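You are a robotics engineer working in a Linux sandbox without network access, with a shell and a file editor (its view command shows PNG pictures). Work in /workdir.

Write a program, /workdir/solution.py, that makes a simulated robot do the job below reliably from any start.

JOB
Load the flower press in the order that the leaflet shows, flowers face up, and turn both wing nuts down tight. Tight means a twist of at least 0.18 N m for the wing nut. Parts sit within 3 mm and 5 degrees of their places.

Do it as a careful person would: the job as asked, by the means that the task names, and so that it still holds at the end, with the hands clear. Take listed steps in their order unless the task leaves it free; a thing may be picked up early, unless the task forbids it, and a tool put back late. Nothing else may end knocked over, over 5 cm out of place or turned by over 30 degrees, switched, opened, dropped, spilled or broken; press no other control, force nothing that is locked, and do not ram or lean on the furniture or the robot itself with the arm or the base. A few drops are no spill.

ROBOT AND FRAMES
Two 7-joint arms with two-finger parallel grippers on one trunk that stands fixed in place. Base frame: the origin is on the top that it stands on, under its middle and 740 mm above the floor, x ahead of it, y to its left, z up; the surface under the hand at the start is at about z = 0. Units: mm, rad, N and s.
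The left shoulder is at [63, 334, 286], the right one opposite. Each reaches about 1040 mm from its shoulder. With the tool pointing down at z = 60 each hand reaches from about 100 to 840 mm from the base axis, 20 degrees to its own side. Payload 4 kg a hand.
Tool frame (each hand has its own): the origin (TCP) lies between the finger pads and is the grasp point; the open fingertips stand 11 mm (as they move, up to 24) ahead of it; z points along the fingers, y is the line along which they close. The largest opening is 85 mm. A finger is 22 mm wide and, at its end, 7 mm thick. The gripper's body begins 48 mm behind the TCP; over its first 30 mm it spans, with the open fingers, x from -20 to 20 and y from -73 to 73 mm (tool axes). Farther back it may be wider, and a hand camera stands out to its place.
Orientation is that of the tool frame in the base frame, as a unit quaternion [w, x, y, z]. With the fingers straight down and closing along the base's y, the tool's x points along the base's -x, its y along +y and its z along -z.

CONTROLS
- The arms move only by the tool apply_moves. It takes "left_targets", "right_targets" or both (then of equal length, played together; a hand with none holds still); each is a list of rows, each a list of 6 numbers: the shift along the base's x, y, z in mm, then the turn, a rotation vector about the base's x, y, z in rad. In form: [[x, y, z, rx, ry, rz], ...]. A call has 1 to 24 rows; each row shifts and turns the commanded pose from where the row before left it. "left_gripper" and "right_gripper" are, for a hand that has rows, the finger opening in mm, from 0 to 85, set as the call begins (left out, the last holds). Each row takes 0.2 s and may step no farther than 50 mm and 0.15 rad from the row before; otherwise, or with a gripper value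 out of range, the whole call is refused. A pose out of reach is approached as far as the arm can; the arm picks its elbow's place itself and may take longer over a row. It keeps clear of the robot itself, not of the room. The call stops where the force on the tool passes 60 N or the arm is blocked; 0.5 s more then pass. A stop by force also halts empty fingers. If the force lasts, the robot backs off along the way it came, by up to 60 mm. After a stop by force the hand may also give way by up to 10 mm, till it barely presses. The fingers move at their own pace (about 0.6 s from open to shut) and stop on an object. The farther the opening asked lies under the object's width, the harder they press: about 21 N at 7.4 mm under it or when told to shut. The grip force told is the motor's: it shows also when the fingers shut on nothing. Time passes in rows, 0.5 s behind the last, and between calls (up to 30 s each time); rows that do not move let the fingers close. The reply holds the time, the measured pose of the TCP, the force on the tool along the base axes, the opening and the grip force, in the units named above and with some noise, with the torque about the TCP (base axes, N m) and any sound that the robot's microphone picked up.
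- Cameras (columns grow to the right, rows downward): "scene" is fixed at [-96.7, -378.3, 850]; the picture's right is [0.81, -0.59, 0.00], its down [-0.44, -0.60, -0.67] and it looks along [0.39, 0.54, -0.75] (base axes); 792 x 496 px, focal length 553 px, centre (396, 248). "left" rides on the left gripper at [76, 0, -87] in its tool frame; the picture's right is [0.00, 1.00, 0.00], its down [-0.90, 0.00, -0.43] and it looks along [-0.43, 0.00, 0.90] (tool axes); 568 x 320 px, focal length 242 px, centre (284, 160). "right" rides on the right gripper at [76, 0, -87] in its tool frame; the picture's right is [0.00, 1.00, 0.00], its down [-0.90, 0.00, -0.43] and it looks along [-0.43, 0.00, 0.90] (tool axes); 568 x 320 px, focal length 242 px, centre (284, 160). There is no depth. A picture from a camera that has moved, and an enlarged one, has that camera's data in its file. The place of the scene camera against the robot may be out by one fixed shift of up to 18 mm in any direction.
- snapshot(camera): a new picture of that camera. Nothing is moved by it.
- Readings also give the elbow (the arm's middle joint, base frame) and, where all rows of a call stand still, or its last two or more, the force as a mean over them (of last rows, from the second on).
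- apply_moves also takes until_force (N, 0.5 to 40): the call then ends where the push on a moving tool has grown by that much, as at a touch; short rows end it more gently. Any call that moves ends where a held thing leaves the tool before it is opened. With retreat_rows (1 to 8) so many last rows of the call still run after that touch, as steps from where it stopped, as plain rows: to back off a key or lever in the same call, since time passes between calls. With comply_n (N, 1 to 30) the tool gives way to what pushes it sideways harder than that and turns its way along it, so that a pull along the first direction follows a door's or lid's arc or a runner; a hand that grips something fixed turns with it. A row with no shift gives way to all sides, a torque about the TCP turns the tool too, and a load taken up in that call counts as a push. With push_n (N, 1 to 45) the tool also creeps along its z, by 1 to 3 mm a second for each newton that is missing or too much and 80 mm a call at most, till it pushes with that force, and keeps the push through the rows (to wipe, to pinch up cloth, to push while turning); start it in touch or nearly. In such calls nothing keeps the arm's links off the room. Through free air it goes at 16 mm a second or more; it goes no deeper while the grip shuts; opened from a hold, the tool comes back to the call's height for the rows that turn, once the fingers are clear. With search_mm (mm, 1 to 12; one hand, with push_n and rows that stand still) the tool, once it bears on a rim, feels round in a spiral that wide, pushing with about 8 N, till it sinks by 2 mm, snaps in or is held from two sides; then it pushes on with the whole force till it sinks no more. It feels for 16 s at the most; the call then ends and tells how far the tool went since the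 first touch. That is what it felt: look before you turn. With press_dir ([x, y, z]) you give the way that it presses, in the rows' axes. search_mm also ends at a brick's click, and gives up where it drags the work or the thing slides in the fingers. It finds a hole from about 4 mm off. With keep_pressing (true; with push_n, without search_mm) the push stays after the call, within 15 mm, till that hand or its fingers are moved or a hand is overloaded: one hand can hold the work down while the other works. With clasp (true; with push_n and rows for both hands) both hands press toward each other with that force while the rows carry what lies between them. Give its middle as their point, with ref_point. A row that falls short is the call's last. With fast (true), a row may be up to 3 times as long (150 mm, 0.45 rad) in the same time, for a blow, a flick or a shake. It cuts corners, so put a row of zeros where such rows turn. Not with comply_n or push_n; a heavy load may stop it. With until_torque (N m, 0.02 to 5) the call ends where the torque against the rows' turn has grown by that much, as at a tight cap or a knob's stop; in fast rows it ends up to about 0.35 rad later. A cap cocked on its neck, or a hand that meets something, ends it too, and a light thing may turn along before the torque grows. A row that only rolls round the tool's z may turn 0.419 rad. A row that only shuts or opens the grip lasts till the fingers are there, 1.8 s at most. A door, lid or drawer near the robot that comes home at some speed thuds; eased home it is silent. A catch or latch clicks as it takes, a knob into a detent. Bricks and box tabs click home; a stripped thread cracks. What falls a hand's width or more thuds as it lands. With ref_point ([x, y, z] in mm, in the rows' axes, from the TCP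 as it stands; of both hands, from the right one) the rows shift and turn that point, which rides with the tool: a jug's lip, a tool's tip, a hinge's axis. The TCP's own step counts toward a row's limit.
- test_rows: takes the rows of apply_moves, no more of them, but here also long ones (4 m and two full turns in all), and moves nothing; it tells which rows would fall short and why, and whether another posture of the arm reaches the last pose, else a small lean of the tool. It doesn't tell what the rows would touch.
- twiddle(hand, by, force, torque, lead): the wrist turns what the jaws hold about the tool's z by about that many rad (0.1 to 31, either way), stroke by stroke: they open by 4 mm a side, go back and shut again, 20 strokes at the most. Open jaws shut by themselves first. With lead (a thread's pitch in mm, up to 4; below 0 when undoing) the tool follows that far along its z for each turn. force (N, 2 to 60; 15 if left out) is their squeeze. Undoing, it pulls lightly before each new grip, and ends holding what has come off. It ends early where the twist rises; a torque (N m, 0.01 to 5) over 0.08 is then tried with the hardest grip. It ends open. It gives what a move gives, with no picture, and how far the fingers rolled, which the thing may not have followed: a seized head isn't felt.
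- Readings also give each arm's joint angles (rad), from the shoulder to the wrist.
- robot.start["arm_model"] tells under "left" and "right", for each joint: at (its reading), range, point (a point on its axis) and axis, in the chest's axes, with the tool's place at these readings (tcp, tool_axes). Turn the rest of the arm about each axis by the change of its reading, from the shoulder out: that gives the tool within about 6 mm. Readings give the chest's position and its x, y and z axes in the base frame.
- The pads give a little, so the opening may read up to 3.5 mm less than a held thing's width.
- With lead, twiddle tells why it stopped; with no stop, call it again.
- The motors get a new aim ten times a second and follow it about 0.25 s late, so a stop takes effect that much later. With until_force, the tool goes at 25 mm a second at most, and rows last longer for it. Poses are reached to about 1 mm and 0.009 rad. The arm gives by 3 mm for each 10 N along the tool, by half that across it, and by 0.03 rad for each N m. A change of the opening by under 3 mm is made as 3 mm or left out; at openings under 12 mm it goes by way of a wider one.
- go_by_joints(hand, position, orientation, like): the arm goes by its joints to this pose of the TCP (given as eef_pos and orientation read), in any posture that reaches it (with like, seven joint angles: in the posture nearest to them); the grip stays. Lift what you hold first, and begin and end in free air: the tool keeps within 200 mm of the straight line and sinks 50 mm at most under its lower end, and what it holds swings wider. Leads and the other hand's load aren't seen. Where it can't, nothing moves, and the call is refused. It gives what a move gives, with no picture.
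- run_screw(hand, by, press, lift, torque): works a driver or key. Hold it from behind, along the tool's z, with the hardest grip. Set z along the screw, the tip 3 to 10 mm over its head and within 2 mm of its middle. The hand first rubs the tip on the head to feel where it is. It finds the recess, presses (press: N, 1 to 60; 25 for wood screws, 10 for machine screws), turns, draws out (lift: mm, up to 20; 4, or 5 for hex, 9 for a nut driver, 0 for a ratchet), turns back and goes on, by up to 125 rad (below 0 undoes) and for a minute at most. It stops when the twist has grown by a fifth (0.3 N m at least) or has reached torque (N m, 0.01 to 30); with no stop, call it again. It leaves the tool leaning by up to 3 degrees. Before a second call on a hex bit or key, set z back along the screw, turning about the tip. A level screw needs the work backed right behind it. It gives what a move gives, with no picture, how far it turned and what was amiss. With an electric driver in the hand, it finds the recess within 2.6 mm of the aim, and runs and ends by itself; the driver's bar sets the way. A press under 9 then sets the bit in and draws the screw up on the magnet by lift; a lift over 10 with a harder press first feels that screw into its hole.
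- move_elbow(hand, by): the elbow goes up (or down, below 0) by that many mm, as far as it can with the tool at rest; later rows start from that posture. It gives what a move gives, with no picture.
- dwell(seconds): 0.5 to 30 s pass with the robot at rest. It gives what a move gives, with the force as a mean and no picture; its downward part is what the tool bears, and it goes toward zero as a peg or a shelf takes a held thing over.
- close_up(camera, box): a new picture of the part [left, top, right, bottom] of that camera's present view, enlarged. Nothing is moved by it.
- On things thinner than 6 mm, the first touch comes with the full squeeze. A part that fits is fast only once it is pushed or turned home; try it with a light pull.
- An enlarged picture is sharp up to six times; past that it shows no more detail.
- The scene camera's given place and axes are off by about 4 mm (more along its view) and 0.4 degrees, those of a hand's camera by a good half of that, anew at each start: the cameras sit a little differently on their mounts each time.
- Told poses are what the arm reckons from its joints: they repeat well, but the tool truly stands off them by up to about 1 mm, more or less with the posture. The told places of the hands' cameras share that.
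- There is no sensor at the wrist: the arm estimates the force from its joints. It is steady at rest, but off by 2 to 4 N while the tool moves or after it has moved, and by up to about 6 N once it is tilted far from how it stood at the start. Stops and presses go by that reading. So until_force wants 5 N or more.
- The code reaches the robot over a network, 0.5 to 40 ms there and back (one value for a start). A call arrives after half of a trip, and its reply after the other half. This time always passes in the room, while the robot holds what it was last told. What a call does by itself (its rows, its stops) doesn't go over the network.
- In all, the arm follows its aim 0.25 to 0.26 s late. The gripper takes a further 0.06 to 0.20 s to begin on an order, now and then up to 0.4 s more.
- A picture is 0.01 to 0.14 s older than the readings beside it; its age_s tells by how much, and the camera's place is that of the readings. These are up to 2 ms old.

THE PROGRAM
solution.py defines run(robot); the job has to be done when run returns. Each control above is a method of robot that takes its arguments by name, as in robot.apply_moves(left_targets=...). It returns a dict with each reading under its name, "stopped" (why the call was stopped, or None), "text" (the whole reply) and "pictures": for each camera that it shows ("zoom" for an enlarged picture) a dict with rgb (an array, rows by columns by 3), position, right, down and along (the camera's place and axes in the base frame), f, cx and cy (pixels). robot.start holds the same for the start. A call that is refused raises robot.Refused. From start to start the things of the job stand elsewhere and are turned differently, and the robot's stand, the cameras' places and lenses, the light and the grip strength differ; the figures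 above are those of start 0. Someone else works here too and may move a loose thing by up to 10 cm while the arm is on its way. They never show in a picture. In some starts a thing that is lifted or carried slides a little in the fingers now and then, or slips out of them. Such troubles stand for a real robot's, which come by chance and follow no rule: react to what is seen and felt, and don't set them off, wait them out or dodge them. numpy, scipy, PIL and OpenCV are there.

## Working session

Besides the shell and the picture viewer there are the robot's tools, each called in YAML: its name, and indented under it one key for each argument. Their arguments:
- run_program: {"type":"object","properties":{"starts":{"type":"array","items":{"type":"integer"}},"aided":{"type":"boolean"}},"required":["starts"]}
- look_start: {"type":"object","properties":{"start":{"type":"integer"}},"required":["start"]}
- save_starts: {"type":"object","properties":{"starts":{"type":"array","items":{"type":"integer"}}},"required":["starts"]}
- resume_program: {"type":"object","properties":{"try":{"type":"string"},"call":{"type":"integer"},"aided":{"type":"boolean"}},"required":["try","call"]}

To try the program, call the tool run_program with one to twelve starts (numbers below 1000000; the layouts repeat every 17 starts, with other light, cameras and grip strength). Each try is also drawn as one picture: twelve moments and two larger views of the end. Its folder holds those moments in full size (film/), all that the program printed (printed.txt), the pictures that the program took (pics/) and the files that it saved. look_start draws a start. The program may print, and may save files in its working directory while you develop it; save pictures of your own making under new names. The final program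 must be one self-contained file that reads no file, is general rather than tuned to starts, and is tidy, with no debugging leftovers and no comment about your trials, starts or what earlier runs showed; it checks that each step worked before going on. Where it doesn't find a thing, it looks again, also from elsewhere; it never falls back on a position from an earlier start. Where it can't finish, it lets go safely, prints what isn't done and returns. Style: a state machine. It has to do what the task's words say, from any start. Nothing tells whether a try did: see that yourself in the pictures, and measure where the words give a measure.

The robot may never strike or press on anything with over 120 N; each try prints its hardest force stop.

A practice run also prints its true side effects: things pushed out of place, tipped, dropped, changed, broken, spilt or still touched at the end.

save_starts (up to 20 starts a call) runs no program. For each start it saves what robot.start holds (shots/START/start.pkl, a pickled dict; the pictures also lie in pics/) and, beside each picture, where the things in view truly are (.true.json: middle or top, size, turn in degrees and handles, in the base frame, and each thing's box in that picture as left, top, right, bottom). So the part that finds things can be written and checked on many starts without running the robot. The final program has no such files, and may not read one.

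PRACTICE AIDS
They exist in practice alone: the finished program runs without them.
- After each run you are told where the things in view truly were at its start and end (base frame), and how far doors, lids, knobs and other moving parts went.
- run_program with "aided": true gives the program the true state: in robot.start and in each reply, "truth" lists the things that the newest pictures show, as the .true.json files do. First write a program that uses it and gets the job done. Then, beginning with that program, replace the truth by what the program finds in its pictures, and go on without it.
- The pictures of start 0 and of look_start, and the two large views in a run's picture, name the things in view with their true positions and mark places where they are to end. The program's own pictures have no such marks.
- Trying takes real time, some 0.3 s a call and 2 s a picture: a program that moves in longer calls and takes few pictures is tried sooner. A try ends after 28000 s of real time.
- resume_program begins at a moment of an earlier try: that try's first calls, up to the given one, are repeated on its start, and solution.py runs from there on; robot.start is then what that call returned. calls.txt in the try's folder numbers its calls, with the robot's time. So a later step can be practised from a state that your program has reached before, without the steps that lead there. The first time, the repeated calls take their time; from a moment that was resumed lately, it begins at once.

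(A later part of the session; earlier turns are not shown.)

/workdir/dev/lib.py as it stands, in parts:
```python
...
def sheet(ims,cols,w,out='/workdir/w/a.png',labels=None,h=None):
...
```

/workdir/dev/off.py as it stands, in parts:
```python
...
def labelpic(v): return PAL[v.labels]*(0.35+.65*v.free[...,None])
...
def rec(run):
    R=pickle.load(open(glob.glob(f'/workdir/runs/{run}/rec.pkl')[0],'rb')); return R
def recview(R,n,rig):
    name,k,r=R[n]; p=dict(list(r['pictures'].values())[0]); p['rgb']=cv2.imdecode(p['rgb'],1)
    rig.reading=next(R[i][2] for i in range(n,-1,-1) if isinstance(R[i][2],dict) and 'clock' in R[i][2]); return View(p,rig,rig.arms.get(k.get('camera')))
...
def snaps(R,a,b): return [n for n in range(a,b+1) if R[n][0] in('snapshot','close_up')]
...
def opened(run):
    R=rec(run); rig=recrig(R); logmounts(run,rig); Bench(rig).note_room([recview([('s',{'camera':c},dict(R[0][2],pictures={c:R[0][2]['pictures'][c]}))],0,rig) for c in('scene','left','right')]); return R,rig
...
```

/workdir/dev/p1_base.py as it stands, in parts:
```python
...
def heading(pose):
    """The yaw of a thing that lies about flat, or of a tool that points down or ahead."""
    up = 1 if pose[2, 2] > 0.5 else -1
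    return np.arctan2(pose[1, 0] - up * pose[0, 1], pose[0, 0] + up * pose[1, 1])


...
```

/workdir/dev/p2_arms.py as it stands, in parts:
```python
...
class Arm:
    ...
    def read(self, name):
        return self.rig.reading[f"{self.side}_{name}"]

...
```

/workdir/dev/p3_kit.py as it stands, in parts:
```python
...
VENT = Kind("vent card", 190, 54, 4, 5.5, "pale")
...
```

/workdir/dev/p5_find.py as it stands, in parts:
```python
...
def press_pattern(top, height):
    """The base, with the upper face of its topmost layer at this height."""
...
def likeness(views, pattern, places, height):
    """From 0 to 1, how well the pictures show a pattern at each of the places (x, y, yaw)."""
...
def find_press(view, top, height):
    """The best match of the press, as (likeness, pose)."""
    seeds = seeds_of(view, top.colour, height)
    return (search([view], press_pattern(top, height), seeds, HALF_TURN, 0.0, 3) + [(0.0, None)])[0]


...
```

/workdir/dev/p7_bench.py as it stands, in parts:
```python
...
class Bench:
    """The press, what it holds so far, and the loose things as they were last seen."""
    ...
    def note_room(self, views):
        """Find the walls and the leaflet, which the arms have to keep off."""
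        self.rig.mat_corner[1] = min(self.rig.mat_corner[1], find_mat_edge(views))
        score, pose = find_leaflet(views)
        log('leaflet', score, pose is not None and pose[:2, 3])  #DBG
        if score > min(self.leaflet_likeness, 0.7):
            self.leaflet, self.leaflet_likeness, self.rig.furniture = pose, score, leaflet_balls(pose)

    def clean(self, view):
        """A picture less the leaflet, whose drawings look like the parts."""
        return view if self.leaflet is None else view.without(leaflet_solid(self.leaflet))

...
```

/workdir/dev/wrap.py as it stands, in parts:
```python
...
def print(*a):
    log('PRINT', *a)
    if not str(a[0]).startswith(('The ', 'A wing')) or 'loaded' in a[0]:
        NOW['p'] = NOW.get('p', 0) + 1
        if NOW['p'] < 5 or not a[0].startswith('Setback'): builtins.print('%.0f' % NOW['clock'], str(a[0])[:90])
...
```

run_program:
  starts: [186,192,193,195,197,200,201,202,203,204,205,206]
  aided: true

```text
start 186: the program ran to its end; ended at 1391 s after 1062 calls; force stops 0; side effects: none; picture: runs/036_start186/film.png
truly, at the start (base frame, mm): press base middle [333.0, 142.0, 30.0], turned -84.0 degrees; vent card middle [425.0, -119.0, 14.0], turned -76.0 degrees; violet blotter middle [223.0, 433.0, 14.0], turned -86.0 degrees; felt pad middle [398.0, 445.0, 14.0], turned -86.0 degrees; daisy blotter middle [340.0, -141.0, 14.0], turned -76.0 degrees; vent card middle [311.0, 439.0, 14.0], turned -86.0 degrees; top board middle [558.0, -115.0, 28.0], turned -37.0 degrees; wing nut middle [192.0, -44.0, 11.0], turned -172.0 degrees; wing nut middle [147.0, 133.0, 11.0], turned 38.0 degrees; slatted rest middle [425.0, -119.0, 6.0], turned -76.0 degrees; flower press leaflet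 middle [615.0, 200.0, 133.0], turned -79.0 degrees; slatted rest middle [311.0, 439.0, 6.0], turned -86.0 degrees
truly, at the end (base frame, mm): press base middle [303.0, 139.0, 30.0], turned -80.0 degrees; vent card middle [302.0, 139.0, 18.0], turned -80.0 degrees; violet blotter middle [302.0, 140.0, 22.0], turned -80.0 degrees; felt pad middle [302.0, 140.0, 26.0], turned 100.0 degrees; daisy blotter middle [303.0, 140.0, 30.0], turned 100.0 degrees; vent card middle [302.0, 140.0, 34.0], turned 100.0 degrees; top board middle [365.0, 157.0, 26.0], turned -80.0 degrees; wing nut middle [192.0, -44.0, 11.0], turned -172.0 degrees; wing nut middle [126.0, 132.0, 11.0], turned 66.0 degrees
116 Setback: dropped on purpose
265 Setback: dropped on purpose
488 Setback: dropped on purpose
572 Setback: the right hand stopped in row 4 (right hand): the held thing left the tool
1382 Giving up: 'recover' keeps failing.
1392 Not done: the top board is not in the press; a wing nut is not tight; a wing nut is not ti

start 192: the program ran to its end; ended at 1254 s after 980 calls; force stops 0; side effects: none; picture: runs/036_start192/film.png
truly, at the start (base frame, mm): press base middle [323.0, 128.0, 30.0], turned -81.0 degrees; vent card middle [401.0, -136.0, 14.0], turned -84.0 degrees; violet blotter middle [198.0, 458.0, 14.0], turned -91.0 degrees; felt pad middle [374.0, 453.0, 14.0], turned -91.0 degrees; daisy blotter middle [313.0, -145.0, 14.0], turned -84.0 degrees; vent card middle [286.0, 455.0, 14.0], turned -91.0 degrees; top board middle [541.0, -203.0, 27.0], turned 110.0 degrees; wing nut middle [184.0, 194.0, 11.0], turned -169.0 degrees; wing nut middle [172.0, 102.0, 11.0], turned 116.0 degrees; flower press leaflet middle [615.0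, 200.0, 133.0], turned -79.0 degrees; slatted rest middle [286.0, 455.0, 6.0], turned -91.0 degrees; slatted rest middle [401.0, -136.0, 6.0], turned -84.0 degrees
truly, at the end (base frame, mm): press base middle [329.0, 127.0, 30.0], turned -83.0 degrees; vent card middle [330.0, 127.0, 18.0], turned 97.0 degrees; violet blotter middle [329.0, 127.0, 22.0], turned -83.0 degrees; felt pad middle [330.0, 127.0, 26.0], turned 97.0 degrees; vent card middle [330.0, 127.0, 34.0], turned -83.0 degrees; top board middle [328.0, 127.0, 53.0], turned 97.0 degrees; wing nut middle [142.0, 192.0, 11.0], turned -155.0 degrees; wing nut middle [121.0, 49.0, 11.0], turned 121.0 degrees; slatted rest middle [285.0, 455.0, 6.0], turned -91.0 degrees
121 Setback: dropped on purpose
274 Setback: dropped on purpose
478 Setback: dropped on purpose
570 Setback: dropped on purpose
1254 Not done: a wing nut is not tight; a wing nut is not tight.

start 193: the program ran to its end; ended at 1280 s after 1000 calls; force stops 0; side effects: none; picture: runs/036_start193/film.png
truly, at the start (base frame, mm): press base middle [341.0, 76.0, 30.0], turned -79.0 degrees; vent card middle [255.0, -182.0, 14.0], turned -79.0 degrees; violet blotter middle [247.0, 374.0, 14.0], turned -80.0 degrees; felt pad middle [421.0, 405.0, 14.0], turned -80.0 degrees; daisy blotter middle [169.0, -199.0, 14.0], turned -79.0 degrees; vent card middle [334.0, 389.0, 14.0], turned -80.0 degrees; top board middle [350.0, -239.0, 27.0], turned 99.0 degrees; wing nut middle [177.0, 121.0, 11.0], turned -67.0 degrees; wing nut middle [202.0, -9.0, 11.0], turned 82.0 degrees; flower press leaflet middle [615.0, 129.0, 133.0], turned -79.0 degrees; slatted rest middle [334.0, 389.0, 6.0], turned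 -80.0 degrees; slatted rest middle [255.0, -182.0, 6.0], turned -79.0 degrees
truly, at the end (base frame, mm): press base middle [359.0, 80.0, 30.0], turned -81.0 degrees; vent card middle [360.0, 81.0, 34.0], turned -81.0 degrees; violet blotter middle [360.0, 81.0, 22.0], turned 99.0 degrees; felt pad middle [360.0, 80.0, 26.0], turned -81.0 degrees; daisy blotter middle [360.0, 81.0, 30.0], turned 99.0 degrees; vent card middle [360.0, 81.0, 18.0], turned 99.0 degrees; top board middle [297.0, 65.0, 26.0], turned 100.0 degrees; wing nut middle [177.0, 121.0, 11.0], turned -67.0 degrees; wing nut middle [202.0, -9.0, 11.0], turned 82.0 degrees
113 Setback: dropped on purpose
263 Setback: dropped on purpose
349 Setback: dropped on purpose
519 Setback: dropped on purpose
1269 Giving up: 'recover' keeps failing.
1280 Not done: the top board is not in the press; a wing nut is not tight; a wing nut is not ti

start 195: the program ran to its end; ended at 898 s after 732 calls; force stops 0; side effects: none; picture: runs/036_start195/film.png
truly, at the start (base frame, mm): press base middle [377.0, -30.0, 30.0], turned -79.0 degrees; vent card middle [415.0, -331.0, 14.0], turned -69.0 degrees; violet blotter middle [183.0, 211.0, 14.0], turned -58.0 degrees; felt pad middle [331.0, 305.0, 14.0], turned -58.0 degrees; daisy blotter middle [333.0, -363.0, 14.0], turned -69.0 degrees; vent card middle [257.0, 258.0, 14.0], turned -58.0 degrees; top board middle [521.0, -323.0, 29.0], turned 105.0 degrees; wing nut middle [266.0, -133.0, 11.0], turned 12.0 degrees; wing nut middle [202.0, 38.0, 11.0], turned 134.0 degrees; flower press leaflet middle [650.0, 23.0, 133.0], turned -79.0 degrees; slatted rest middle [415.0, -331.0, 6.0], turned -69.0 degrees; slatted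 rest middle [257.0, 258.0, 6.0], turned -58.0 degrees
truly, at the end (base frame, mm): press base middle [377.0, -31.0, 30.0], turned -81.0 degrees; vent card middle [376.0, -30.0, 18.0], turned -81.0 degrees; violet blotter middle [376.0, -30.0, 22.0], turned -81.0 degrees; felt pad middle [376.0, -30.0, 26.0], turned 99.0 degrees; daisy blotter middle [376.0, -31.0, 30.0], turned -81.0 degrees; top board middle [376.0, -31.0, 53.0], turned 99.0 degrees; wing nut middle [256.0, -135.0, 11.0], turned 8.0 degrees; wing nut middle [202.0, 38.0, 11.0], turned 134.0 degrees; wooden bird middle [331.0, 623.0, 22.0], turned -67.0 degrees
98 Setback: dropped on purpose
228 Setback: dropped on purpose
276 Setback: a finger meets something beside the violet blotter
303 Setback: a finger meets something beside the violet blotter
898 Not done: a wing nut is not tight; a wing nut is not tight.

start 197: the program ran to its end; ended at 1103 s after 836 calls; force stops 0; side effects: none; picture: runs/036_start197/film.png
truly, at the start (base frame, mm): press base middle [341.0, 146.0, 30.0], turned -79.0 degrees; vent card middle [358.0, -161.0, 14.0], turned -79.0 degrees; violet blotter middle [195.0, 419.0, 14.0], turned -69.0 degrees; felt pad middle [359.0, 482.0, 14.0], turned -69.0 degrees; daisy blotter middle [272.0, -177.0, 14.0], turned -79.0 degrees; vent card middle [277.0, 450.0, 14.0], turned -69.0 degrees; top board middle [432.0, -149.0, 29.0], turned -84.0 degrees; wing nut middle [146.0, -15.0, 11.0], turned 17.0 degrees; wing nut middle [127.0, 186.0, 11.0], turned 49.0 degrees; slatted rest middle [358.0, -161.0, 6.0], turned -79.0 degrees; slatted rest middle [277.0, 450.0, 6.0], turned -69.0 degrees; flower press leaflet middle [615.0,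 199.0, 133.0], turned -79.0 degrees
truly, at the end (base frame, mm): press base middle [355.0, 159.0, 30.0], turned -68.0 degrees; vent card middle [354.0, 159.0, 18.0], turned 113.0 degrees; violet blotter middle [354.0, 159.0, 22.0], turned -67.0 degrees; felt pad middle [354.0, 159.0, 26.0], turned 113.0 degrees; daisy blotter middle [354.0, 159.0, 30.0], turned 113.0 degrees; vent card middle [355.0, 159.0, 34.0], turned -68.0 degrees; top board middle [243.0, 89.0, 17.0], turned 120.0 degrees; wing nut middle [146.0, -15.0, 11.0], turned 17.0 degrees; wing nut middle [127.0, 186.0, 11.0], turned 49.0 degrees; slatted rest middle [277.0, 450.0, 6.0], turned -69.0 degrees
95 Setback: dropped on purpose
199 Setback: the right hand stopped in row 4 (right hand): the held thing left the tool
233 Setback: the right hand stopped in row 5 (right hand): the held thing left the tool
324 Setback: dropped on purpose
1095 Giving up: 'choose' keeps failing.
1103 Not done: the top board is not in the press; a wing nut is not tight; a wing nut is not ti

start 200: the program ran to its end; ended at 1032 s after 840 calls; force stops 0; side effects: none; picture: runs/036_start200/film.png
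truly, at the start (base frame, mm): press base middle [341.0, 76.0, 30.0], turned -79.0 degrees; vent card middle [252.0, -214.0, 14.0], turned -85.0 degrees; violet blotter middle [229.0, 381.0, 14.0], turned -90.0 degrees; felt pad middle [405.0, 382.0, 14.0], turned -90.0 degrees; daisy blotter middle [165.0, -221.0, 14.0], turned -85.0 degrees; vent card middle [317.0, 382.0, 14.0], turned -90.0 degrees; top board middle [350.0, -303.0, 26.0], turned -78.0 degrees; wing nut middle [185.0, 222.0, 11.0], turned -6.0 degrees; wing nut middle [125.0, 79.0, 11.0], turned 40.0 degrees; flower press leaflet middle [615.0, 129.0, 133.0], turned -79.0 degrees; slatted rest middle [317.0, 382.0, 6.0], turned -90.0 degrees; slatted rest middle [252.0, -214.0, 6.0], turned -85.0 degrees
truly, at the end (base frame, mm): press base middle [280.0, 54.0, 30.0], turned -73.0 degrees; vent card middle [279.0, 55.0, 34.0], turned -73.0 degrees; violet blotter middle [279.0, 54.0, 22.0], turned 107.0 degrees; felt pad middle [279.0, 54.0, 26.0], turned 107.0 degrees; daisy blotter middle [279.0, 54.0, 30.0], turned -73.0 degrees; vent card middle [279.0, 53.0, 18.0], turned 107.0 degrees; top board middle [281.0, 54.0, 53.0], turned -73.0 degrees; wing nut middle [185.0, 222.0, 11.0], turned -6.0 degrees; wing nut middle [125.0, 79.0, 11.0], turned 40.0 degrees; teal letter middle [136.0, 657.0, 42.0], turned -83.0 degrees; wooden bird middle [295.0, 729.0, 22.0], turned -67.0 degrees
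113 Setback: dropped on purpose
204 Setback: dropped on purpose
324 Setback: dropped on purpose
477 Setback: the left hand stopped in row 3 (left hand): the held thing left the tool
1032 Not done: a wing nut is not tight; a wing nut is not tight.

start 201: the program ran to its end; ended at 1384 s after 1048 calls; force stops 0; side effects: none; picture: runs/036_start201/film.png
truly, at the start (base frame, mm): press base middle [341.0, 146.0, 30.0], turned -79.0 degrees; vent card middle [308.0, -157.0, 14.0], turned -72.0 degrees; violet blotter middle [195.0, 423.0, 14.0], turned -72.0 degrees; felt pad middle [362.0, 477.0, 14.0], turned -72.0 degrees; daisy blotter middle [224.0, -184.0, 14.0], turned -72.0 degrees; vent card middle [278.0, 450.0, 14.0], turned -72.0 degrees; top board middle [379.0, -155.0, 29.0], turned 107.0 degrees; wing nut middle [173.0, 74.0, 11.0], turned 40.0 degrees; wing nut middle [238.0, 32.0, 11.0], turned -95.0 degrees; slatted rest middle [308.0, -157.0, 6.0], turned -72.0 degrees; flower press leaflet middle [615.0, 199.0, 133.0], turned -79.0 degrees; slatted rest middle [278.0, 450.0, 6.0], turned -72.0 degrees
truly, at the end (base frame, mm): press base middle [341.0, 145.0, 30.0], turned -79.0 degrees; vent card middle [340.0, 145.0, 34.0], turned 101.0 degrees; violet blotter middle [340.0, 144.0, 22.0], turned -79.0 degrees; felt pad middle [340.0, 145.0, 26.0], turned 101.0 degrees; daisy blotter middle [340.0, 145.0, 30.0], turned 101.0 degrees; vent card middle [340.0, 145.0, 18.0], turned -79.0 degrees; top board middle [342.0, 145.0, 53.0], turned -79.0 degrees; wing nut middle [173.0, 74.0, 11.0], turned 40.0 degrees; wing nut middle [225.0, 30.0, 11.0], turned -97.0 degrees; slatted rest middle [278.0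, 450.0, 6.0], turned -72.0 degrees
115 Setback: dropped on purpose
268 Setback: dropped on purpose
357 Setback: the right hand stopped in row 3 (right hand): the held thing left the tool
632 Setback: dropped on purpose
1384 Not done: a wing nut is not tight; a wing nut is not tight.

start 202: the program ran to its end; ended at 1063 s after 847 calls; force stops 0; side effects: none; picture: runs/036_start202/film.png
truly, at the start (base frame, mm): press base middle [124.0, 59.0, 30.0], turned -41.0 degrees; vent card middle [372.0, -157.0, 14.0], turned -101.0 degrees; violet blotter middle [214.0, 379.0, 14.0], turned -57.0 degrees; felt pad middle [362.0, 474.0, 14.0], turned -57.0 degrees; daisy blotter middle [286.0, -142.0, 14.0], turned -100.0 degrees; vent card middle [288.0, 426.0, 14.0], turned -57.0 degrees; top board middle [449.0, -168.0, 29.0], turned 67.0 degrees; wing nut middle [204.0, 125.0, 11.0], turned 107.0 degrees; wing nut middle [264.0, 60.0, 11.0], turned -39.0 degrees; flower press leaflet middle [615.0, 200.0, 133.0], turned -79.0 degrees; slatted rest middle [373.0, -158.0, 6.0], turned -100.0 degrees; slatted rest middle [288.0, 426.0, 6.0], turned -57.0 degrees
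truly, at the end (base frame, mm): press base middle [124.0, 57.0, 30.0], turned -40.0 degrees; vent card middle [123.0, 56.0, 18.0], turned -40.0 degrees; violet blotter middle [123.0, 56.0, 22.0], turned -40.0 degrees; felt pad middle [123.0, 57.0, 26.0], turned -40.0 degrees; daisy blotter middle [123.0, 56.0, 30.0], turned 140.0 degrees; vent card middle [123.0, 56.0, 34.0], turned -40.0 degrees; top board middle [172.0, 98.0, 26.0], turned 139.0 degrees; wing nut middle [211.0, 118.0, 11.0], turned 107.0 degrees; wing nut middle [267.0, 62.0, 11.0], turned -38.0 degrees
144 Setback: dropped on purpose
291 Setback: dropped on purpose
366 Setback: dropped on purpose
457 Setback: dropped on purpose
1050 Giving up: 'recover' keeps failing.
1063 Not done: the top board is not in the press; a wing nut is not tight; a wing nut is not ti

start 203: the program ran to its end; ended at 1294 s after 1006 calls; force stops 0; side effects: none; picture: runs/036_start203/film.png
truly, at the start (base frame, mm): press base middle [333.0, 142.0, 30.0], turned -84.0 degrees; vent card middle [425.0, -119.0, 14.0], turned -76.0 degrees; violet blotter middle [223.0, 433.0, 14.0], turned -86.0 degrees; felt pad middle [398.0, 445.0, 14.0], turned -86.0 degrees; daisy blotter middle [340.0, -141.0, 14.0], turned -76.0 degrees; vent card middle [311.0, 439.0, 14.0], turned -86.0 degrees; top board middle [558.0, -115.0, 28.0], turned -37.0 degrees; wing nut middle [192.0, -44.0, 11.0], turned -172.0 degrees; wing nut middle [147.0, 133.0, 11.0], turned 38.0 degrees; slatted rest middle [425.0, -119.0, 6.0], turned -76.0 degrees; flower press leaflet middle [615.0, 200.0, 133.0], turned -79.0 degrees; slatted rest middle [311.0, 439.0, 6.0], turned -86.0 degrees
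truly, at the end (base frame, mm): press base middle [304.0, 139.0, 30.0], turned -85.0 degrees; violet blotter middle [303.0, 140.0, 22.0], turned -85.0 degrees; felt pad middle [303.0, 140.0, 26.0], turned -85.0 degrees; daisy blotter middle [303.0, 140.0, 30.0], turned 95.0 degrees; vent card middle [303.0, 140.0, 18.0], turned -85.0 degrees; top board middle [303.0, 138.0, 53.0], turned -85.0 degrees; wing nut middle [192.0, -44.0, 11.0], turned -172.0 degrees; wing nut middle [147.0, 133.0, 11.0], turned 38.0 degrees
114 Setback: dropped on purpose
201 Setback: a finger meets something beside the vent card
286 Setback: dropped on purpose
464 Setback: dropped on purpose
1294 Not done: a wing nut is not tight; a wing nut is not tight.

start 204: the program ran to its end; ended at 1125 s after 876 calls; force stops 0; side effects: none; picture: runs/036_start204/film.png
truly, at the start (base frame, mm): press base middle [193.0, 173.0, 30.0], turned 134.0 degrees; vent card middle [383.0, -128.0, 14.0], turned -67.0 degrees; violet blotter middle [176.0, 389.0, 14.0], turned -58.0 degrees; felt pad middle [324.0, 484.0, 14.0], turned -58.0 degrees; daisy blotter middle [302.0, -163.0, 14.0], turned -67.0 degrees; vent card middle [250.0, 437.0, 14.0], turned -58.0 degrees; top board middle [477.0, -197.0, 26.0], turned -87.0 degrees; wing nut middle [128.0, 93.0, 11.0], turned -70.0 degrees; wing nut middle [249.0, 1.0, 11.0], turned -29.0 degrees; flower press leaflet middle [607.0, 185.0, 133.0], turned -82.0 degrees; slatted rest middle [383.0, -128.0, 6.0], turned -67.0 degrees; slatted rest middle [250.0, 437.0, 6.0], turned -58.0 degrees
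truly, at the end (base frame, mm): press base middle [194.0, 177.0, 30.0], turned 135.0 degrees; vent card middle [193.0, 176.0, 18.0], turned -46.0 degrees; violet blotter middle [194.0, 178.0, 22.0], turned 135.0 degrees; felt pad middle [193.0, 177.0, 26.0], turned -45.0 degrees; daisy blotter middle [194.0, 178.0, 30.0], turned 135.0 degrees; vent card middle [194.0, 177.0, 34.0], turned -45.0 degrees; top board middle [193.0, 176.0, 53.0], turned -46.0 degrees; wing nut middle [129.0, 92.0, 11.0], turned -61.0 degrees; wing nut middle [249.0, 1.0, 11.0], turned -29.0 degrees
112 Setback: dropped on purpose
260 Setback: dropped on purpose
288 Setback: that is only the card on top of the stack
308 Setback: the violet blotter is not where it seemed to be
1125 Not done: a wing nut is not tight; a wing nut is not tight.

start 205: the program ran to its end; ended at 1225 s after 944 calls; force stops 0; side effects: none; picture: runs/036_start205/film.png
truly, at the start (base frame, mm): press base middle [341.0, 76.0, 30.0], turned -79.0 degrees; vent card middle [428.0, -190.0, 14.0], turned -82.0 degrees; violet blotter middle [231.0, 371.0, 14.0], turned -78.0 degrees; felt pad middle [403.0, 407.0, 14.0], turned -78.0 degrees; daisy blotter middle [341.0, -202.0, 14.0], turned -82.0 degrees; vent card middle [317.0, 389.0, 14.0], turned -78.0 degrees; top board middle [565.0, -227.0, 28.0], turned -62.0 degrees; wing nut middle [178.0, 150.0, 11.0], turned 164.0 degrees; wing nut middle [277.0, -60.0, 11.0], turned -40.0 degrees; flower press leaflet middle [615.0, 129.0, 133.0], turned -79.0 degrees; slatted rest middle [428.0, -190.0, 6.0], turned -82.0 degrees; slatted rest middle [317.0, 389.0, 6.0], turned -78.0 degrees
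truly, at the end (base frame, mm): press base middle [337.0, 75.0, 30.0], turned -78.0 degrees; vent card middle [338.0, 75.0, 34.0], turned -78.0 degrees; violet blotter middle [338.0, 76.0, 22.0], turned 102.0 degrees; felt pad middle [338.0, 75.0, 26.0], turned -78.0 degrees; vent card middle [338.0, 75.0, 18.0], turned -78.0 degrees; top board middle [337.0, 75.0, 53.0], turned -79.0 degrees; wing nut middle [178.0, 150.0, 11.0], turned 164.0 degrees; wing nut middle [277.0, -60.0, 11.0], turned -39.0 degrees; teal letter middle [136.0, 657.0, 42.0], turned -83.0 degrees; wooden bird middle [295.0, 729.0, 22.0], turned -67.0 degrees
125 Setback: dropped on purpose
212 Setback: a finger meets something beside the vent card
253 Setback: the press is not where it was
341 Setback: dropped on purpose
1225 Not done: a wing nut is not tight; a wing nut is not tight.

start 206: the program ran to its end; ended at 890 s after 676 calls; force stops 0; side effects: none; picture: runs/036_start206/film.png
truly, at the start (base frame, mm): press base middle [341.0, 146.0, 30.0], turned -79.0 degrees; vent card middle [424.0, -113.0, 14.0], turned -84.0 degrees; violet blotter middle [186.0, 401.0, 14.0], turned -62.0 degrees; felt pad middle [341.0, 484.0, 14.0], turned -62.0 degrees; daisy blotter middle [336.0, -123.0, 14.0], turned -84.0 degrees; vent card middle [263.0, 442.0, 14.0], turned -62.0 degrees; top board middle [561.0, -104.0, 25.0], turned 130.0 degrees; wing nut middle [182.0, 83.0, 11.0], turned 151.0 degrees; wing nut middle [214.0, -16.0, 11.0], turned 72.0 degrees; flower press leaflet middle [615.0, 200.0, 133.0], turned -79.0 degrees; slatted rest middle [424.0, -113.0, 6.0], turned -84.0 degrees; slatted rest middle [263.0, 442.0, 6.0], turned -62.0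 degrees
truly, at the end (base frame, mm): press base middle [345.0, 146.0, 30.0], turned -79.0 degrees; vent card middle [345.0, 146.0, 18.0], turned -79.0 degrees; violet blotter middle [345.0, 147.0, 22.0], turned -79.0 degrees; felt pad middle [345.0, 147.0, 26.0], turned -79.0 degrees; daisy blotter middle [345.0, 147.0, 30.0], turned -79.0 degrees; top board middle [344.0, 146.0, 53.0], turned 101.0 degrees; wing nut middle [182.0, 83.0, 11.0], turned 151.0 degrees; wing nut middle [214.0, -16.0, 11.0], turned 72.0 degrees
129 Setback: dropped on purpose
268 Setback: dropped on purpose
416 Setback: dropped on purpose
486 Setback: dropped on purpose
890 Not done: a wing nut is not tight; a wing nut is not tight.
```

```bash
cd /workdir; for s in 186 193 202 197; do echo == $s; grep -A70 'DROP top' runs/036_start$s/log.txt | grep -v 'leaflet\|STATE choose\|STATE survey\|STATE recover' | cut -c1-190 | head -42; done
```

```text
== 186
 747  954 DROP top board [ 7.68 -3.   88.92]
 751  958 PRINT Setback: dropped on purpose
 761  969 survey [304.56 138.85   0.3 ] ('wing', [196.0, -44.0], 1.0, True) ('top ', [365.0, 163.0], 0.96, True) ('wing', [125.0, 131.0], 0.86, True)
 761  969 truth [('top b', [366.0, 159.0, 26.0], -80.0, 18)]
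 761  969 STATE feel_press
 764  975 press 0.94 0.49 [303.98 139.58   0.31] 99.35 False False
 767  981 pinch [305.02 170.15  94.31] [305.2 169.9  72.2]
 768  984 pinched 0.00 [305.1 170.   72.4] 0.00 [-1.3, 0.0, 0.9]
 777  992 survey [303.98 139.58   0.31] ('wing', [196.0, -44.0], 1.0, True) ('wing', [126.0, 131.0], 0.97, True) ('top ', [365.0, 163.0], 0.96, True) ('top ', [294.0, 131.0], 0.62, True)
 777  992 truth [('top b', [366.0, 159.0, 26.0], -80.0, 18)]
 777  992 choose top board [293.95 131.43  10.  ] True 4.91 left top board 0 0 0 72
 777  992 STATE examine
 780 1000 truth [('top b', [366.0, 159.0, 26.0], -80.0, 18)]
 780 1000 choose top board [365.37 163.49  10.  ] True 2.55 right top board 0 3.14 0 72
 780 1000 STATE examine
 789 1014 measure top board 1.02 0.13 [360.81 158.36  10.64] [99.88 18.68] True
 789 1014 grip right top board 0 3.14 0 72
 789 1014 STATE move_board
 789 1014 STATE move_aside
 797 1028 down 0.27 1.37
 798 1029 PRINT Setback: the fingers did not close on the knob as they should
 807 1038 survey [303.98 139.58   0.31] ('wing', [194.0, -42.0], 1.0, True) ('wing', [125.0, 130.0], 1.0, True) ('top ', [363.0, 164.0], 0.96, True) ('top ', [290.0, 146.0], 0.46, True)
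 807 1038 truth [('top b', [364.0, 159.0, 26.0], -80.0, 19)]
 807 1038 choose top board [362.55 163.53  10.  ] True 3.55 right top board 0 3.14 0 72
 807 1038 STATE examine
 815 1051 measure top board 1.05 0.18 [358.58 157.92  10.77] [100.13  19.66] True
 815 1051 grip right top board 0 3.14 0 72
 815 1051 STATE move_board
 815 1051 STATE move_aside
 819 1056 down 0.26 1.20
 820 1057 PRINT Setback: the fingers did not close on the knob as they should
 829 1067 survey [303.98 139.58   0.31] ('wing', [198.0, -40.0], 1.0, True) ('wing', [126.0, 127.0], 0.97, True) ('top ', [363.0, 166.0], 0.91, True) ('top ', [291.0, 147.0], 0.44, True)
 829 1067 truth [('top b', [363.0, 158.0, 26.0], -80.0, 20)]
 829 1067 choose top board [362.64 165.68  10.  ] True 4.95 right top board -12 3.14 0 72
 829 1067 STATE examine
 836 1076 measure top board 1.00 0.08 [357.17 157.41  11.85] [100.05  20.76] True
 836 1076 grip right top board -12 3.14 0 72
 836 1076 STATE move_board
 836 1076 STATE move_aside
 845 1092 down -0.65 0.85
 846 1093 PRINT Setback: the fingers did not close on the knob as they should
 855 1102 survey [303.98 139.58   0.31] ('wing', [125.0, 128.0], 0.94, True) ('top ', [360.0, 163.0], 0.92, False) ('wing', [191.0, -44.0], 0.92, True) ('top ', [291.0, 146.0], 0.46, True)
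== 193
 664  828 DROP top board [-1.14  8.   75.43]
 668  832 PRINT Setback: dropped on purpose
 678  842 survey [344.14  76.71   0.94] ('wing', [206.0, -10.0], 1.0, True) ('top ', [289.0, 59.0], 0.92, True) ('wing', [181.0, 122.0], 0.92, True)
 678  842 truth [('top b', [285.0, 62.0, 26.0], 101.0, 21)]
 678  842 STATE feel_press
 681  848 press 0.92 0.35 [344.04  76.82   0.98] 100.86 False False
 684  854 pinch [344.28 107.43  94.97] [343.9 106.8  72.5]
 685  857 pinched 0.00 [344.3 107.2  72.7] 0.00 [-0.6, -0.7, -2.0]
 693  864 survey [344.04  76.82   0.98] ('wing', [206.0, -10.0], 1.0, True) ('wing', [182.0, 123.0], 0.97, True) ('top ', [288.0, 61.0], 0.94, True)
 693  864 truth [('top b', [285.0, 62.0, 26.0], 101.0, 21)]
 693  864 choose top board [287.85  61.18  10.  ] True 2.53 right top board 0 3.14 0 72
 693  864 STATE examine
 700  873 measure top board 1.00 0.16 [291.48  62.29  11.72] [101.12  21.24] True
 700  873 grip right top board 0 0 0 72
 700  873 STATE move_board
 700  873 STATE move_aside
 709  885 down -0.10 0.60
 710  886 PRINT Setback: the fingers did not close on the knob as they should
 720  897 survey [344.04  76.82   0.98] ('wing', [181.0, 119.0], 1.0, True) ('wing', [206.0, -9.0], 1.0, True) ('top ', [288.0, 61.0], 0.98, True)
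 720  897 truth [('top b', [285.0, 62.0, 26.0], 101.0, 21)]
 720  897 choose top board [287.99  60.92  10.  ] True 3.66 right top board -12 3.14 0 72
 720  897 STATE examine
 727  906 measure top board 1.01 0.07 [291.33  62.38  11.44] [101.18  21.28] True
 727  906 grip right top board 12 0 0 72
 727  906 STATE move_board
 727  906 STATE move_aside
 737  922 down -0.40 0.57
 738  923 PRINT Setback: the fingers did not close on the knob as they should
 751  939 survey [344.04  76.82   0.98] ('wing', [181.0, 121.0], 1.0, True) ('wing', [206.0, -5.0], 0.97, True) ('top ', [287.0, 61.0], 0.94, True) ('wing', [349.0, -105.0], 0.35, True)
 751  939 truth [('top b', [285.0, 62.0, 26.0], 101.0, 21)]
 751  939 choose top board [287.5   60.81  10.  ] True 4.77 right top board -12 3.14 0 72
 751  939 STATE examine
 758  949 measure top board 1.01 0.07 [291.55  62.52  11.81] [101.17  21.32] True
 758  949 grip right top board 12 0 0 72
 758  949 STATE move_board
 758  949 STATE move_aside
 766  962 down -0.27 0.56
 767  963 PRINT Setback: the fingers did not close on the knob as they should
 777  974 survey [344.04  76.82   0.98] ('wing', [180.0, 125.0], 1.0, True) ('wing', [207.0, -4.0], 0.97, True) ('top ', [290.0, 64.0], 0.92, True) ('wing', [349.0, -106.0], 0.31, True)
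 777  974 truth [('top b', [286.0, 62.0, 26.0], 101.0, 21)]
 777  974 choose top board [289.8  63.7  10. ] True 5.83 right top board -12 3.14 0 72
 777  974 STATE examine
== 202
 532  654 DROP top board [ -7.99 -18.    78.93]
 536  658 PRINT Setback: dropped on purpose
 547  670 survey [123.97  57.33  -0.18] ('wing', [207.0, 123.0], 1.0, True) ('wing', [268.0, 64.0], 1.0, True) ('top ', [169.0, 96.0], 0.88, True) ('top ', [125.0, 18.0], 0.58, False)
 547  670 truth [('top b', [173.0, 99.0, 26.0], 140.0, 20)]
 547  670 STATE feel_press
 550  676 press 0.94 0.17 [123.3   56.83  -0.4 ] 139.38 False False
 553  681 pinch [104.44  80.91  93.61] [103.4  81.1  71.5]
 554  684 pinched 0.00 [103.5  81.1  71.6] 0.00 [1.2, 0.1, 0.2]
 562  692 survey [123.3   56.83  -0.4 ] ('wing', [208.0, 123.0], 1.0, True) ('wing', [269.0, 66.0], 1.0, True) ('top ', [170.0, 97.0], 0.92, True) ('top ', [125.0, 18.0], 0.58, False)
 562  692 truth [('top b', [173.0, 99.0, 26.0], 140.0, 20)]
 562  692 choose top board [169.62  97.28  10.  ] True 3.51 right top board 12 3.14 0.35 72
 562  692 STATE examine
 570  704 measure top board 1.04 0.21 [168.4   95.04  11.39] [139.46  20.04] True
 570  704 grip right top board 24 3.14 0.20 72
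 570  704 STATE move_board
 570  704 STATE move_aside
 573  708 down 0.83 1.01
 574  710 PRINT Setback: the fingers did not close on the knob as they should
 582  717 survey [123.3   56.83  -0.4 ] ('wing', [206.0, 121.0], 1.0, True) ('wing', [269.0, 61.0], 1.0, True) ('top ', [170.0, 96.0], 0.92, True) ('top ', [125.0, 18.0], 0.58, False)
 582  717 truth [('top b', [173.0, 99.0, 26.0], 140.0, 20)]
 582  717 choose top board [125.04  17.59  10.  ] False 4.20 right top board 12 0 0 72
 582  717 STATE examine
 585  724 truth [('top b', [173.0, 99.0, 26.0], 140.0, 20)]
 585  724 choose top board [171.28  95.28  10.  ] True 4.28 right top board 12 3.14 0.35 72
 585  724 STATE examine
 591  730 measure top board 1.04 0.17 [168.36  94.5   10.93] [139.62  20.12] True
 591  730 grip right top board 24 3.14 0.20 72
 591  730 STATE move_board
 591  730 STATE move_aside
 602  747 down -0.43 0.55
 603  748 PRINT Setback: the fingers did not close on the knob as they should
 612  757 survey [123.3   56.83  -0.4 ] ('wing', [209.0, 119.0], 1.0, True) ('wing', [271.0, 61.0], 1.0, True) ('top ', [169.0, 96.0], 0.9, True)
 612  757 truth [('top b', [173.0, 99.0, 26.0], 140.0, 20)]
 612  757 choose top board [168.62  95.78  10.  ] True 5.58 right top board 12 3.14 0.35 72
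 612  757 STATE examine
 619  767 measure top board 1.04 0.22 [168.41  94.5   11.13] [139.6   20.53] True
 619  767 grip right top board 24 3.14 0.20 72
 619  767 STATE move_board
 619  767 STATE move_aside
 625  774 down -0.58 1.08
 626  775 PRINT Setback: the fingers did not close on the knob as they should
 634  782 survey [123.3   56.83  -0.4 ] ('wing', [207.0, 121.0], 1.0, True) ('wing', [269.0, 63.0], 1.0, True) ('top ', [171.0, 96.0], 0.92, True)
== 197
 636  808 DROP top board [-2.65 12.   91.56]
 640  812 PRINT Setback: dropped on purpose
 650  823 survey [339.81 147.63   0.75] ('wing', [147.0, -17.0], 1.0, True) ('wing', [128.0, 184.0], 0.97, True) ('top ', [211.0, 113.0], 0.83, False) ('top ', [369.0, -106.0], 0.44, True)
 650  823 truth [('top b', [217.0, 117.0, 20.0], 102.0, 127)]
 650  823 STATE feel_press
 654  831 press 1.00 0.41 [339.1  147.43   0.92] 100.35 False False
 657  837 pinch [339.61 178.02  94.92] [338.  177.5  70.5]
 658  839 pinched 0.00 [338.1 177.2  70. ] 0.01 [-0.8, 0.0, -1.5]
 667  848 survey [339.1  147.43   0.92] ('wing', [147.0, -17.0], 1.0, True) ('wing', [129.0, 184.0], 0.97, True) ('top ', [210.0, 112.0], 0.85, False) ('top ', [370.0, -106.0], 0.48, False)
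 667  848 truth [('top b', [217.0, 117.0, 20.0], 102.0, 127)]
 667  848 choose top board [210.37 112.34  10.  ] False 1.01 right top board 0 3.14 0 72
 667  848 STATE examine
 674  859 fallen 0.90
 674  859 measure top board 0.90 0.21 [213.12 115.84  24.17] [102.1  52.9] False
 674  859 STATE lay_flat
 677  866 pinch [219.3  147.92  50.81] [219.1 148.3  56. ]
 678  868 pinched 19.20 [219.1 150.4  62.8] 0.02 [0.7, -2.4, 7.4]
 681  872 STATE put_back
 681  872 spot [ 395.78 -313.31   63.86] -3.14 0.00
 702  910 sight press True False
 702  910 survey [339.1  147.43   0.92] ('wing', [147.0, -16.0], 1.0, True) ('top ', [366.0, -315.0], 1.0, True) ('wing', [128.0, 184.0], 1.0, True) ('top ', [370.0, -104.0], 0.48, True)
 702  910 truth [('top b', [365.0, -316.0, 17.0], 0.0, 0)]
 702  910 choose top board [ 365.86 -315.41   10.  ] True 0.82 right top board 0 0 0 72
 702  910 STATE examine
 709  919 measure top board 1.06 0.09 [ 365.92 -315.89    0.  ] [-0.22  0.  ] True
 709  919 grip right top board 0 0 0 72
 709  919 STATE pick
 712  922 measure top board 0.99 0.07 [ 365.88 -315.81    0.  ] [-0.22  0.  ] True
 714  924 down 0.04 1.08
 715  926 closed 57.90
 717  927 hold 0.89 0.31 1.23 [-0.22 -0.76  0.05  0.   -0.01  0.  ]
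 717  927 STATE bring_layer
 721  933 hold 1.00 0.32 1.93 [-0.05  0.28  0.8  -0.    0.01 -0.  ]
 723  936 hold 1.00 0.32 0.10 [-0.02 -0.01 -0.   -0.   -0.    0.  ]
 723  936 press 0.27 0.78 [352.95 157.8    0.01] 110.78 False True
 723  936 PRINT Setback: the press is not where it was
 724  937 STATE put_back
 724  937 spot [242.33  91.15  18.35] 2.09 0.02
 726  947 STOP apply_moves stopped in row 18 (right hand): the force on the tool changed by as much as was asked; the commanded pose now lies on the row's line, as far along as 
 735  958 sight press False False
 735  958 survey [339.1  147.43   0.92] ('top ', [243.0, 103.0], 1.0, True) ('wing', [147.0, -17.0], 1.0, True) ('wing', [128.0, 183.0], 1.0, True)
 735  958 truth [('top b', [243.0, 89.0, 17.0], 120.0, 0)]
```

```bash
cd /workdir; python3 - <<'E'
exec(open('/workdir/dev/off.py').read())
for run,ns,side in(('036_start186',(798,820,846),'right'),('036_start193',(710,738,767),'right'),('036_start202',(574,603,626),'right')):
    R=rec(run); print(run,[(R[n][2].get('right_opening'),R[n][2].get('left_opening'),R[n][2].get('right_grip_force')) for n in ns])
R,rig=opened('036_start197'); b=Bench(rig)
b.note_room([recview([('s',{'camera':c},dict(R[0][2],pictures={c:R[0][2]['pictures'][c]}))],0,rig) for c in('scene','left','right')])
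S=snaps(R,721,770); ims=[];lab=[]
for n in S:
    v=recview(R,n,rig); s,p=find_press(b.clean(v),VENT,36); print(n,R[n][1].get('camera'),'%.2f'%s,v.trust,p is not None and (p[:2,3],np.degrees(heading(p))))
    if p is not None and s>.4:
        print('   parts',[round(float(likeness([b.clean(v)],[c],np.array([[*p[:2,3],heading(p)]]),0)[0]),2) for c in press_pattern(VENT,36)])
    if s>.3 and len(ims)<12: ims+=[v.rgb,labelpic(v)]; lab+=[n,'%.2f'%s]
sheet(ims,4,480,labels=lab,h=300)
E
grep -A200 'DROP top' runs/036_start197/log.txt | tail -n +45 | grep -v 'STATE\|truth\|leaflet' | cut -c1-200 | head -20
```

```text
036_start186 [(85.2, 27.9, 0.1), (27.9, 85.2, 28.8), (85.2, 27.9, 0.0)]
036_start193 [(28.0, 85.1, 33.3), (85.1, 28.0, 0.0), (28.0, 85.1, 33.8)]
036_start202 [(27.9, 85.1, 35.7), (85.1, 27.9, 0.0), (27.9, 85.1, 36.6)]
721 right 0.58 1.0 (array([353.2 , 156.85]), np.float64(109.94773345805359))
   parts [0.58, 1.0, 1.0]
723 right 0.46 1.0 (array([351.52, 158.95]), np.float64(111.06760551217293))
   parts [0.67, 0.96, 0.71]
733 scene 0.41 0.85 (array([354.02, 153.63]), np.float64(112.46180281365793))
   parts [0.42, 0.94, 1.0]
734 left 0.59 1.0 (array([354.02, 162.28]), np.float64(111.41774638697508))
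   parts [0.58, 0.98, 1.0]
735 right 0.64 1.0 (array([354.86, 156.53]), np.float64(113.0729577951308))
   parts [0.68, 0.93, 1.0]
737 scene 0.44 0.85 (array([353.7 , 154.53]), np.float64(112.73873241463782))
   parts [0.46, 0.94, 1.0]
738 right 0.00 1.0 False
740 scene 0.42 0.85 (array([354.79, 156.28]), np.float64(111.68830979023133))
   parts [0.42, 1.0, 1.0]
741 right 0.00 1.0 False
747 scene 0.00 0.85 False
748 left 0.00 1.0 False
750 scene 0.42 0.85 (array([355.19, 153.1 ]), np.float64(112.83422538049297))
   parts [0.42, 0.98, 1.0]
751 left 0.00 1.0 False
759 scene 0.00 0.85 False
760 right 0.00 1.0 False
766 scene 0.42 0.85 (array([354.88, 155.41]), np.float64(111.97111588141769))
   parts [0.42, 1.0, 1.0]
767 left 0.62 1.0 (array([355.02, 160.28]), np.float64(112.88197186342053))
   parts [0.62, 1.0, 1.0]
770 scene 0.41 0.85 (array([354.08, 152.57]), np.float64(111.812450645843))
   parts [0.42, 0.96, 1.0]
 721  933 hold 1.00 0.32 1.93 [-0.05  0.28  0.8  -0.    0.01 -0.  ]
 723  936 hold 1.00 0.32 0.10 [-0.02 -0.01 -0.   -0.   -0.    0.  ]
 723  936 press 0.27 0.78 [352.95 157.8    0.01] 110.78 False True
 723  936 PRINT Setback: the press is not where it was
 724  937 spot [242.33  91.15  18.35] 2.09 0.02
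 726  947 STOP apply_moves stopped in row 18 (right hand): the force on the tool changed by as much as was asked; the commanded pose now lies on the row's line, as far along as 
 735  958 sight press False False
 735  958 survey [339.1  147.43   0.92] ('top ', [243.0, 103.0], 1.0, True) ('wing', [147.0, -17.0], 1.0, True) ('wing', [128.0, 183.0], 1.0, True)
 738  963 sight press False False
 741  966 sight press False False
 748  977 sight press False False
 751  980 sight press False False
 760  994 sight press False False
 767 1005 sight press False False
 771 1011 sight press False False
 774 1014 sight press False False
 778 1020 sight press False False
 781 1023 sight press False False
 789 1036 sight press False False
 792 1039 sight press False False
```

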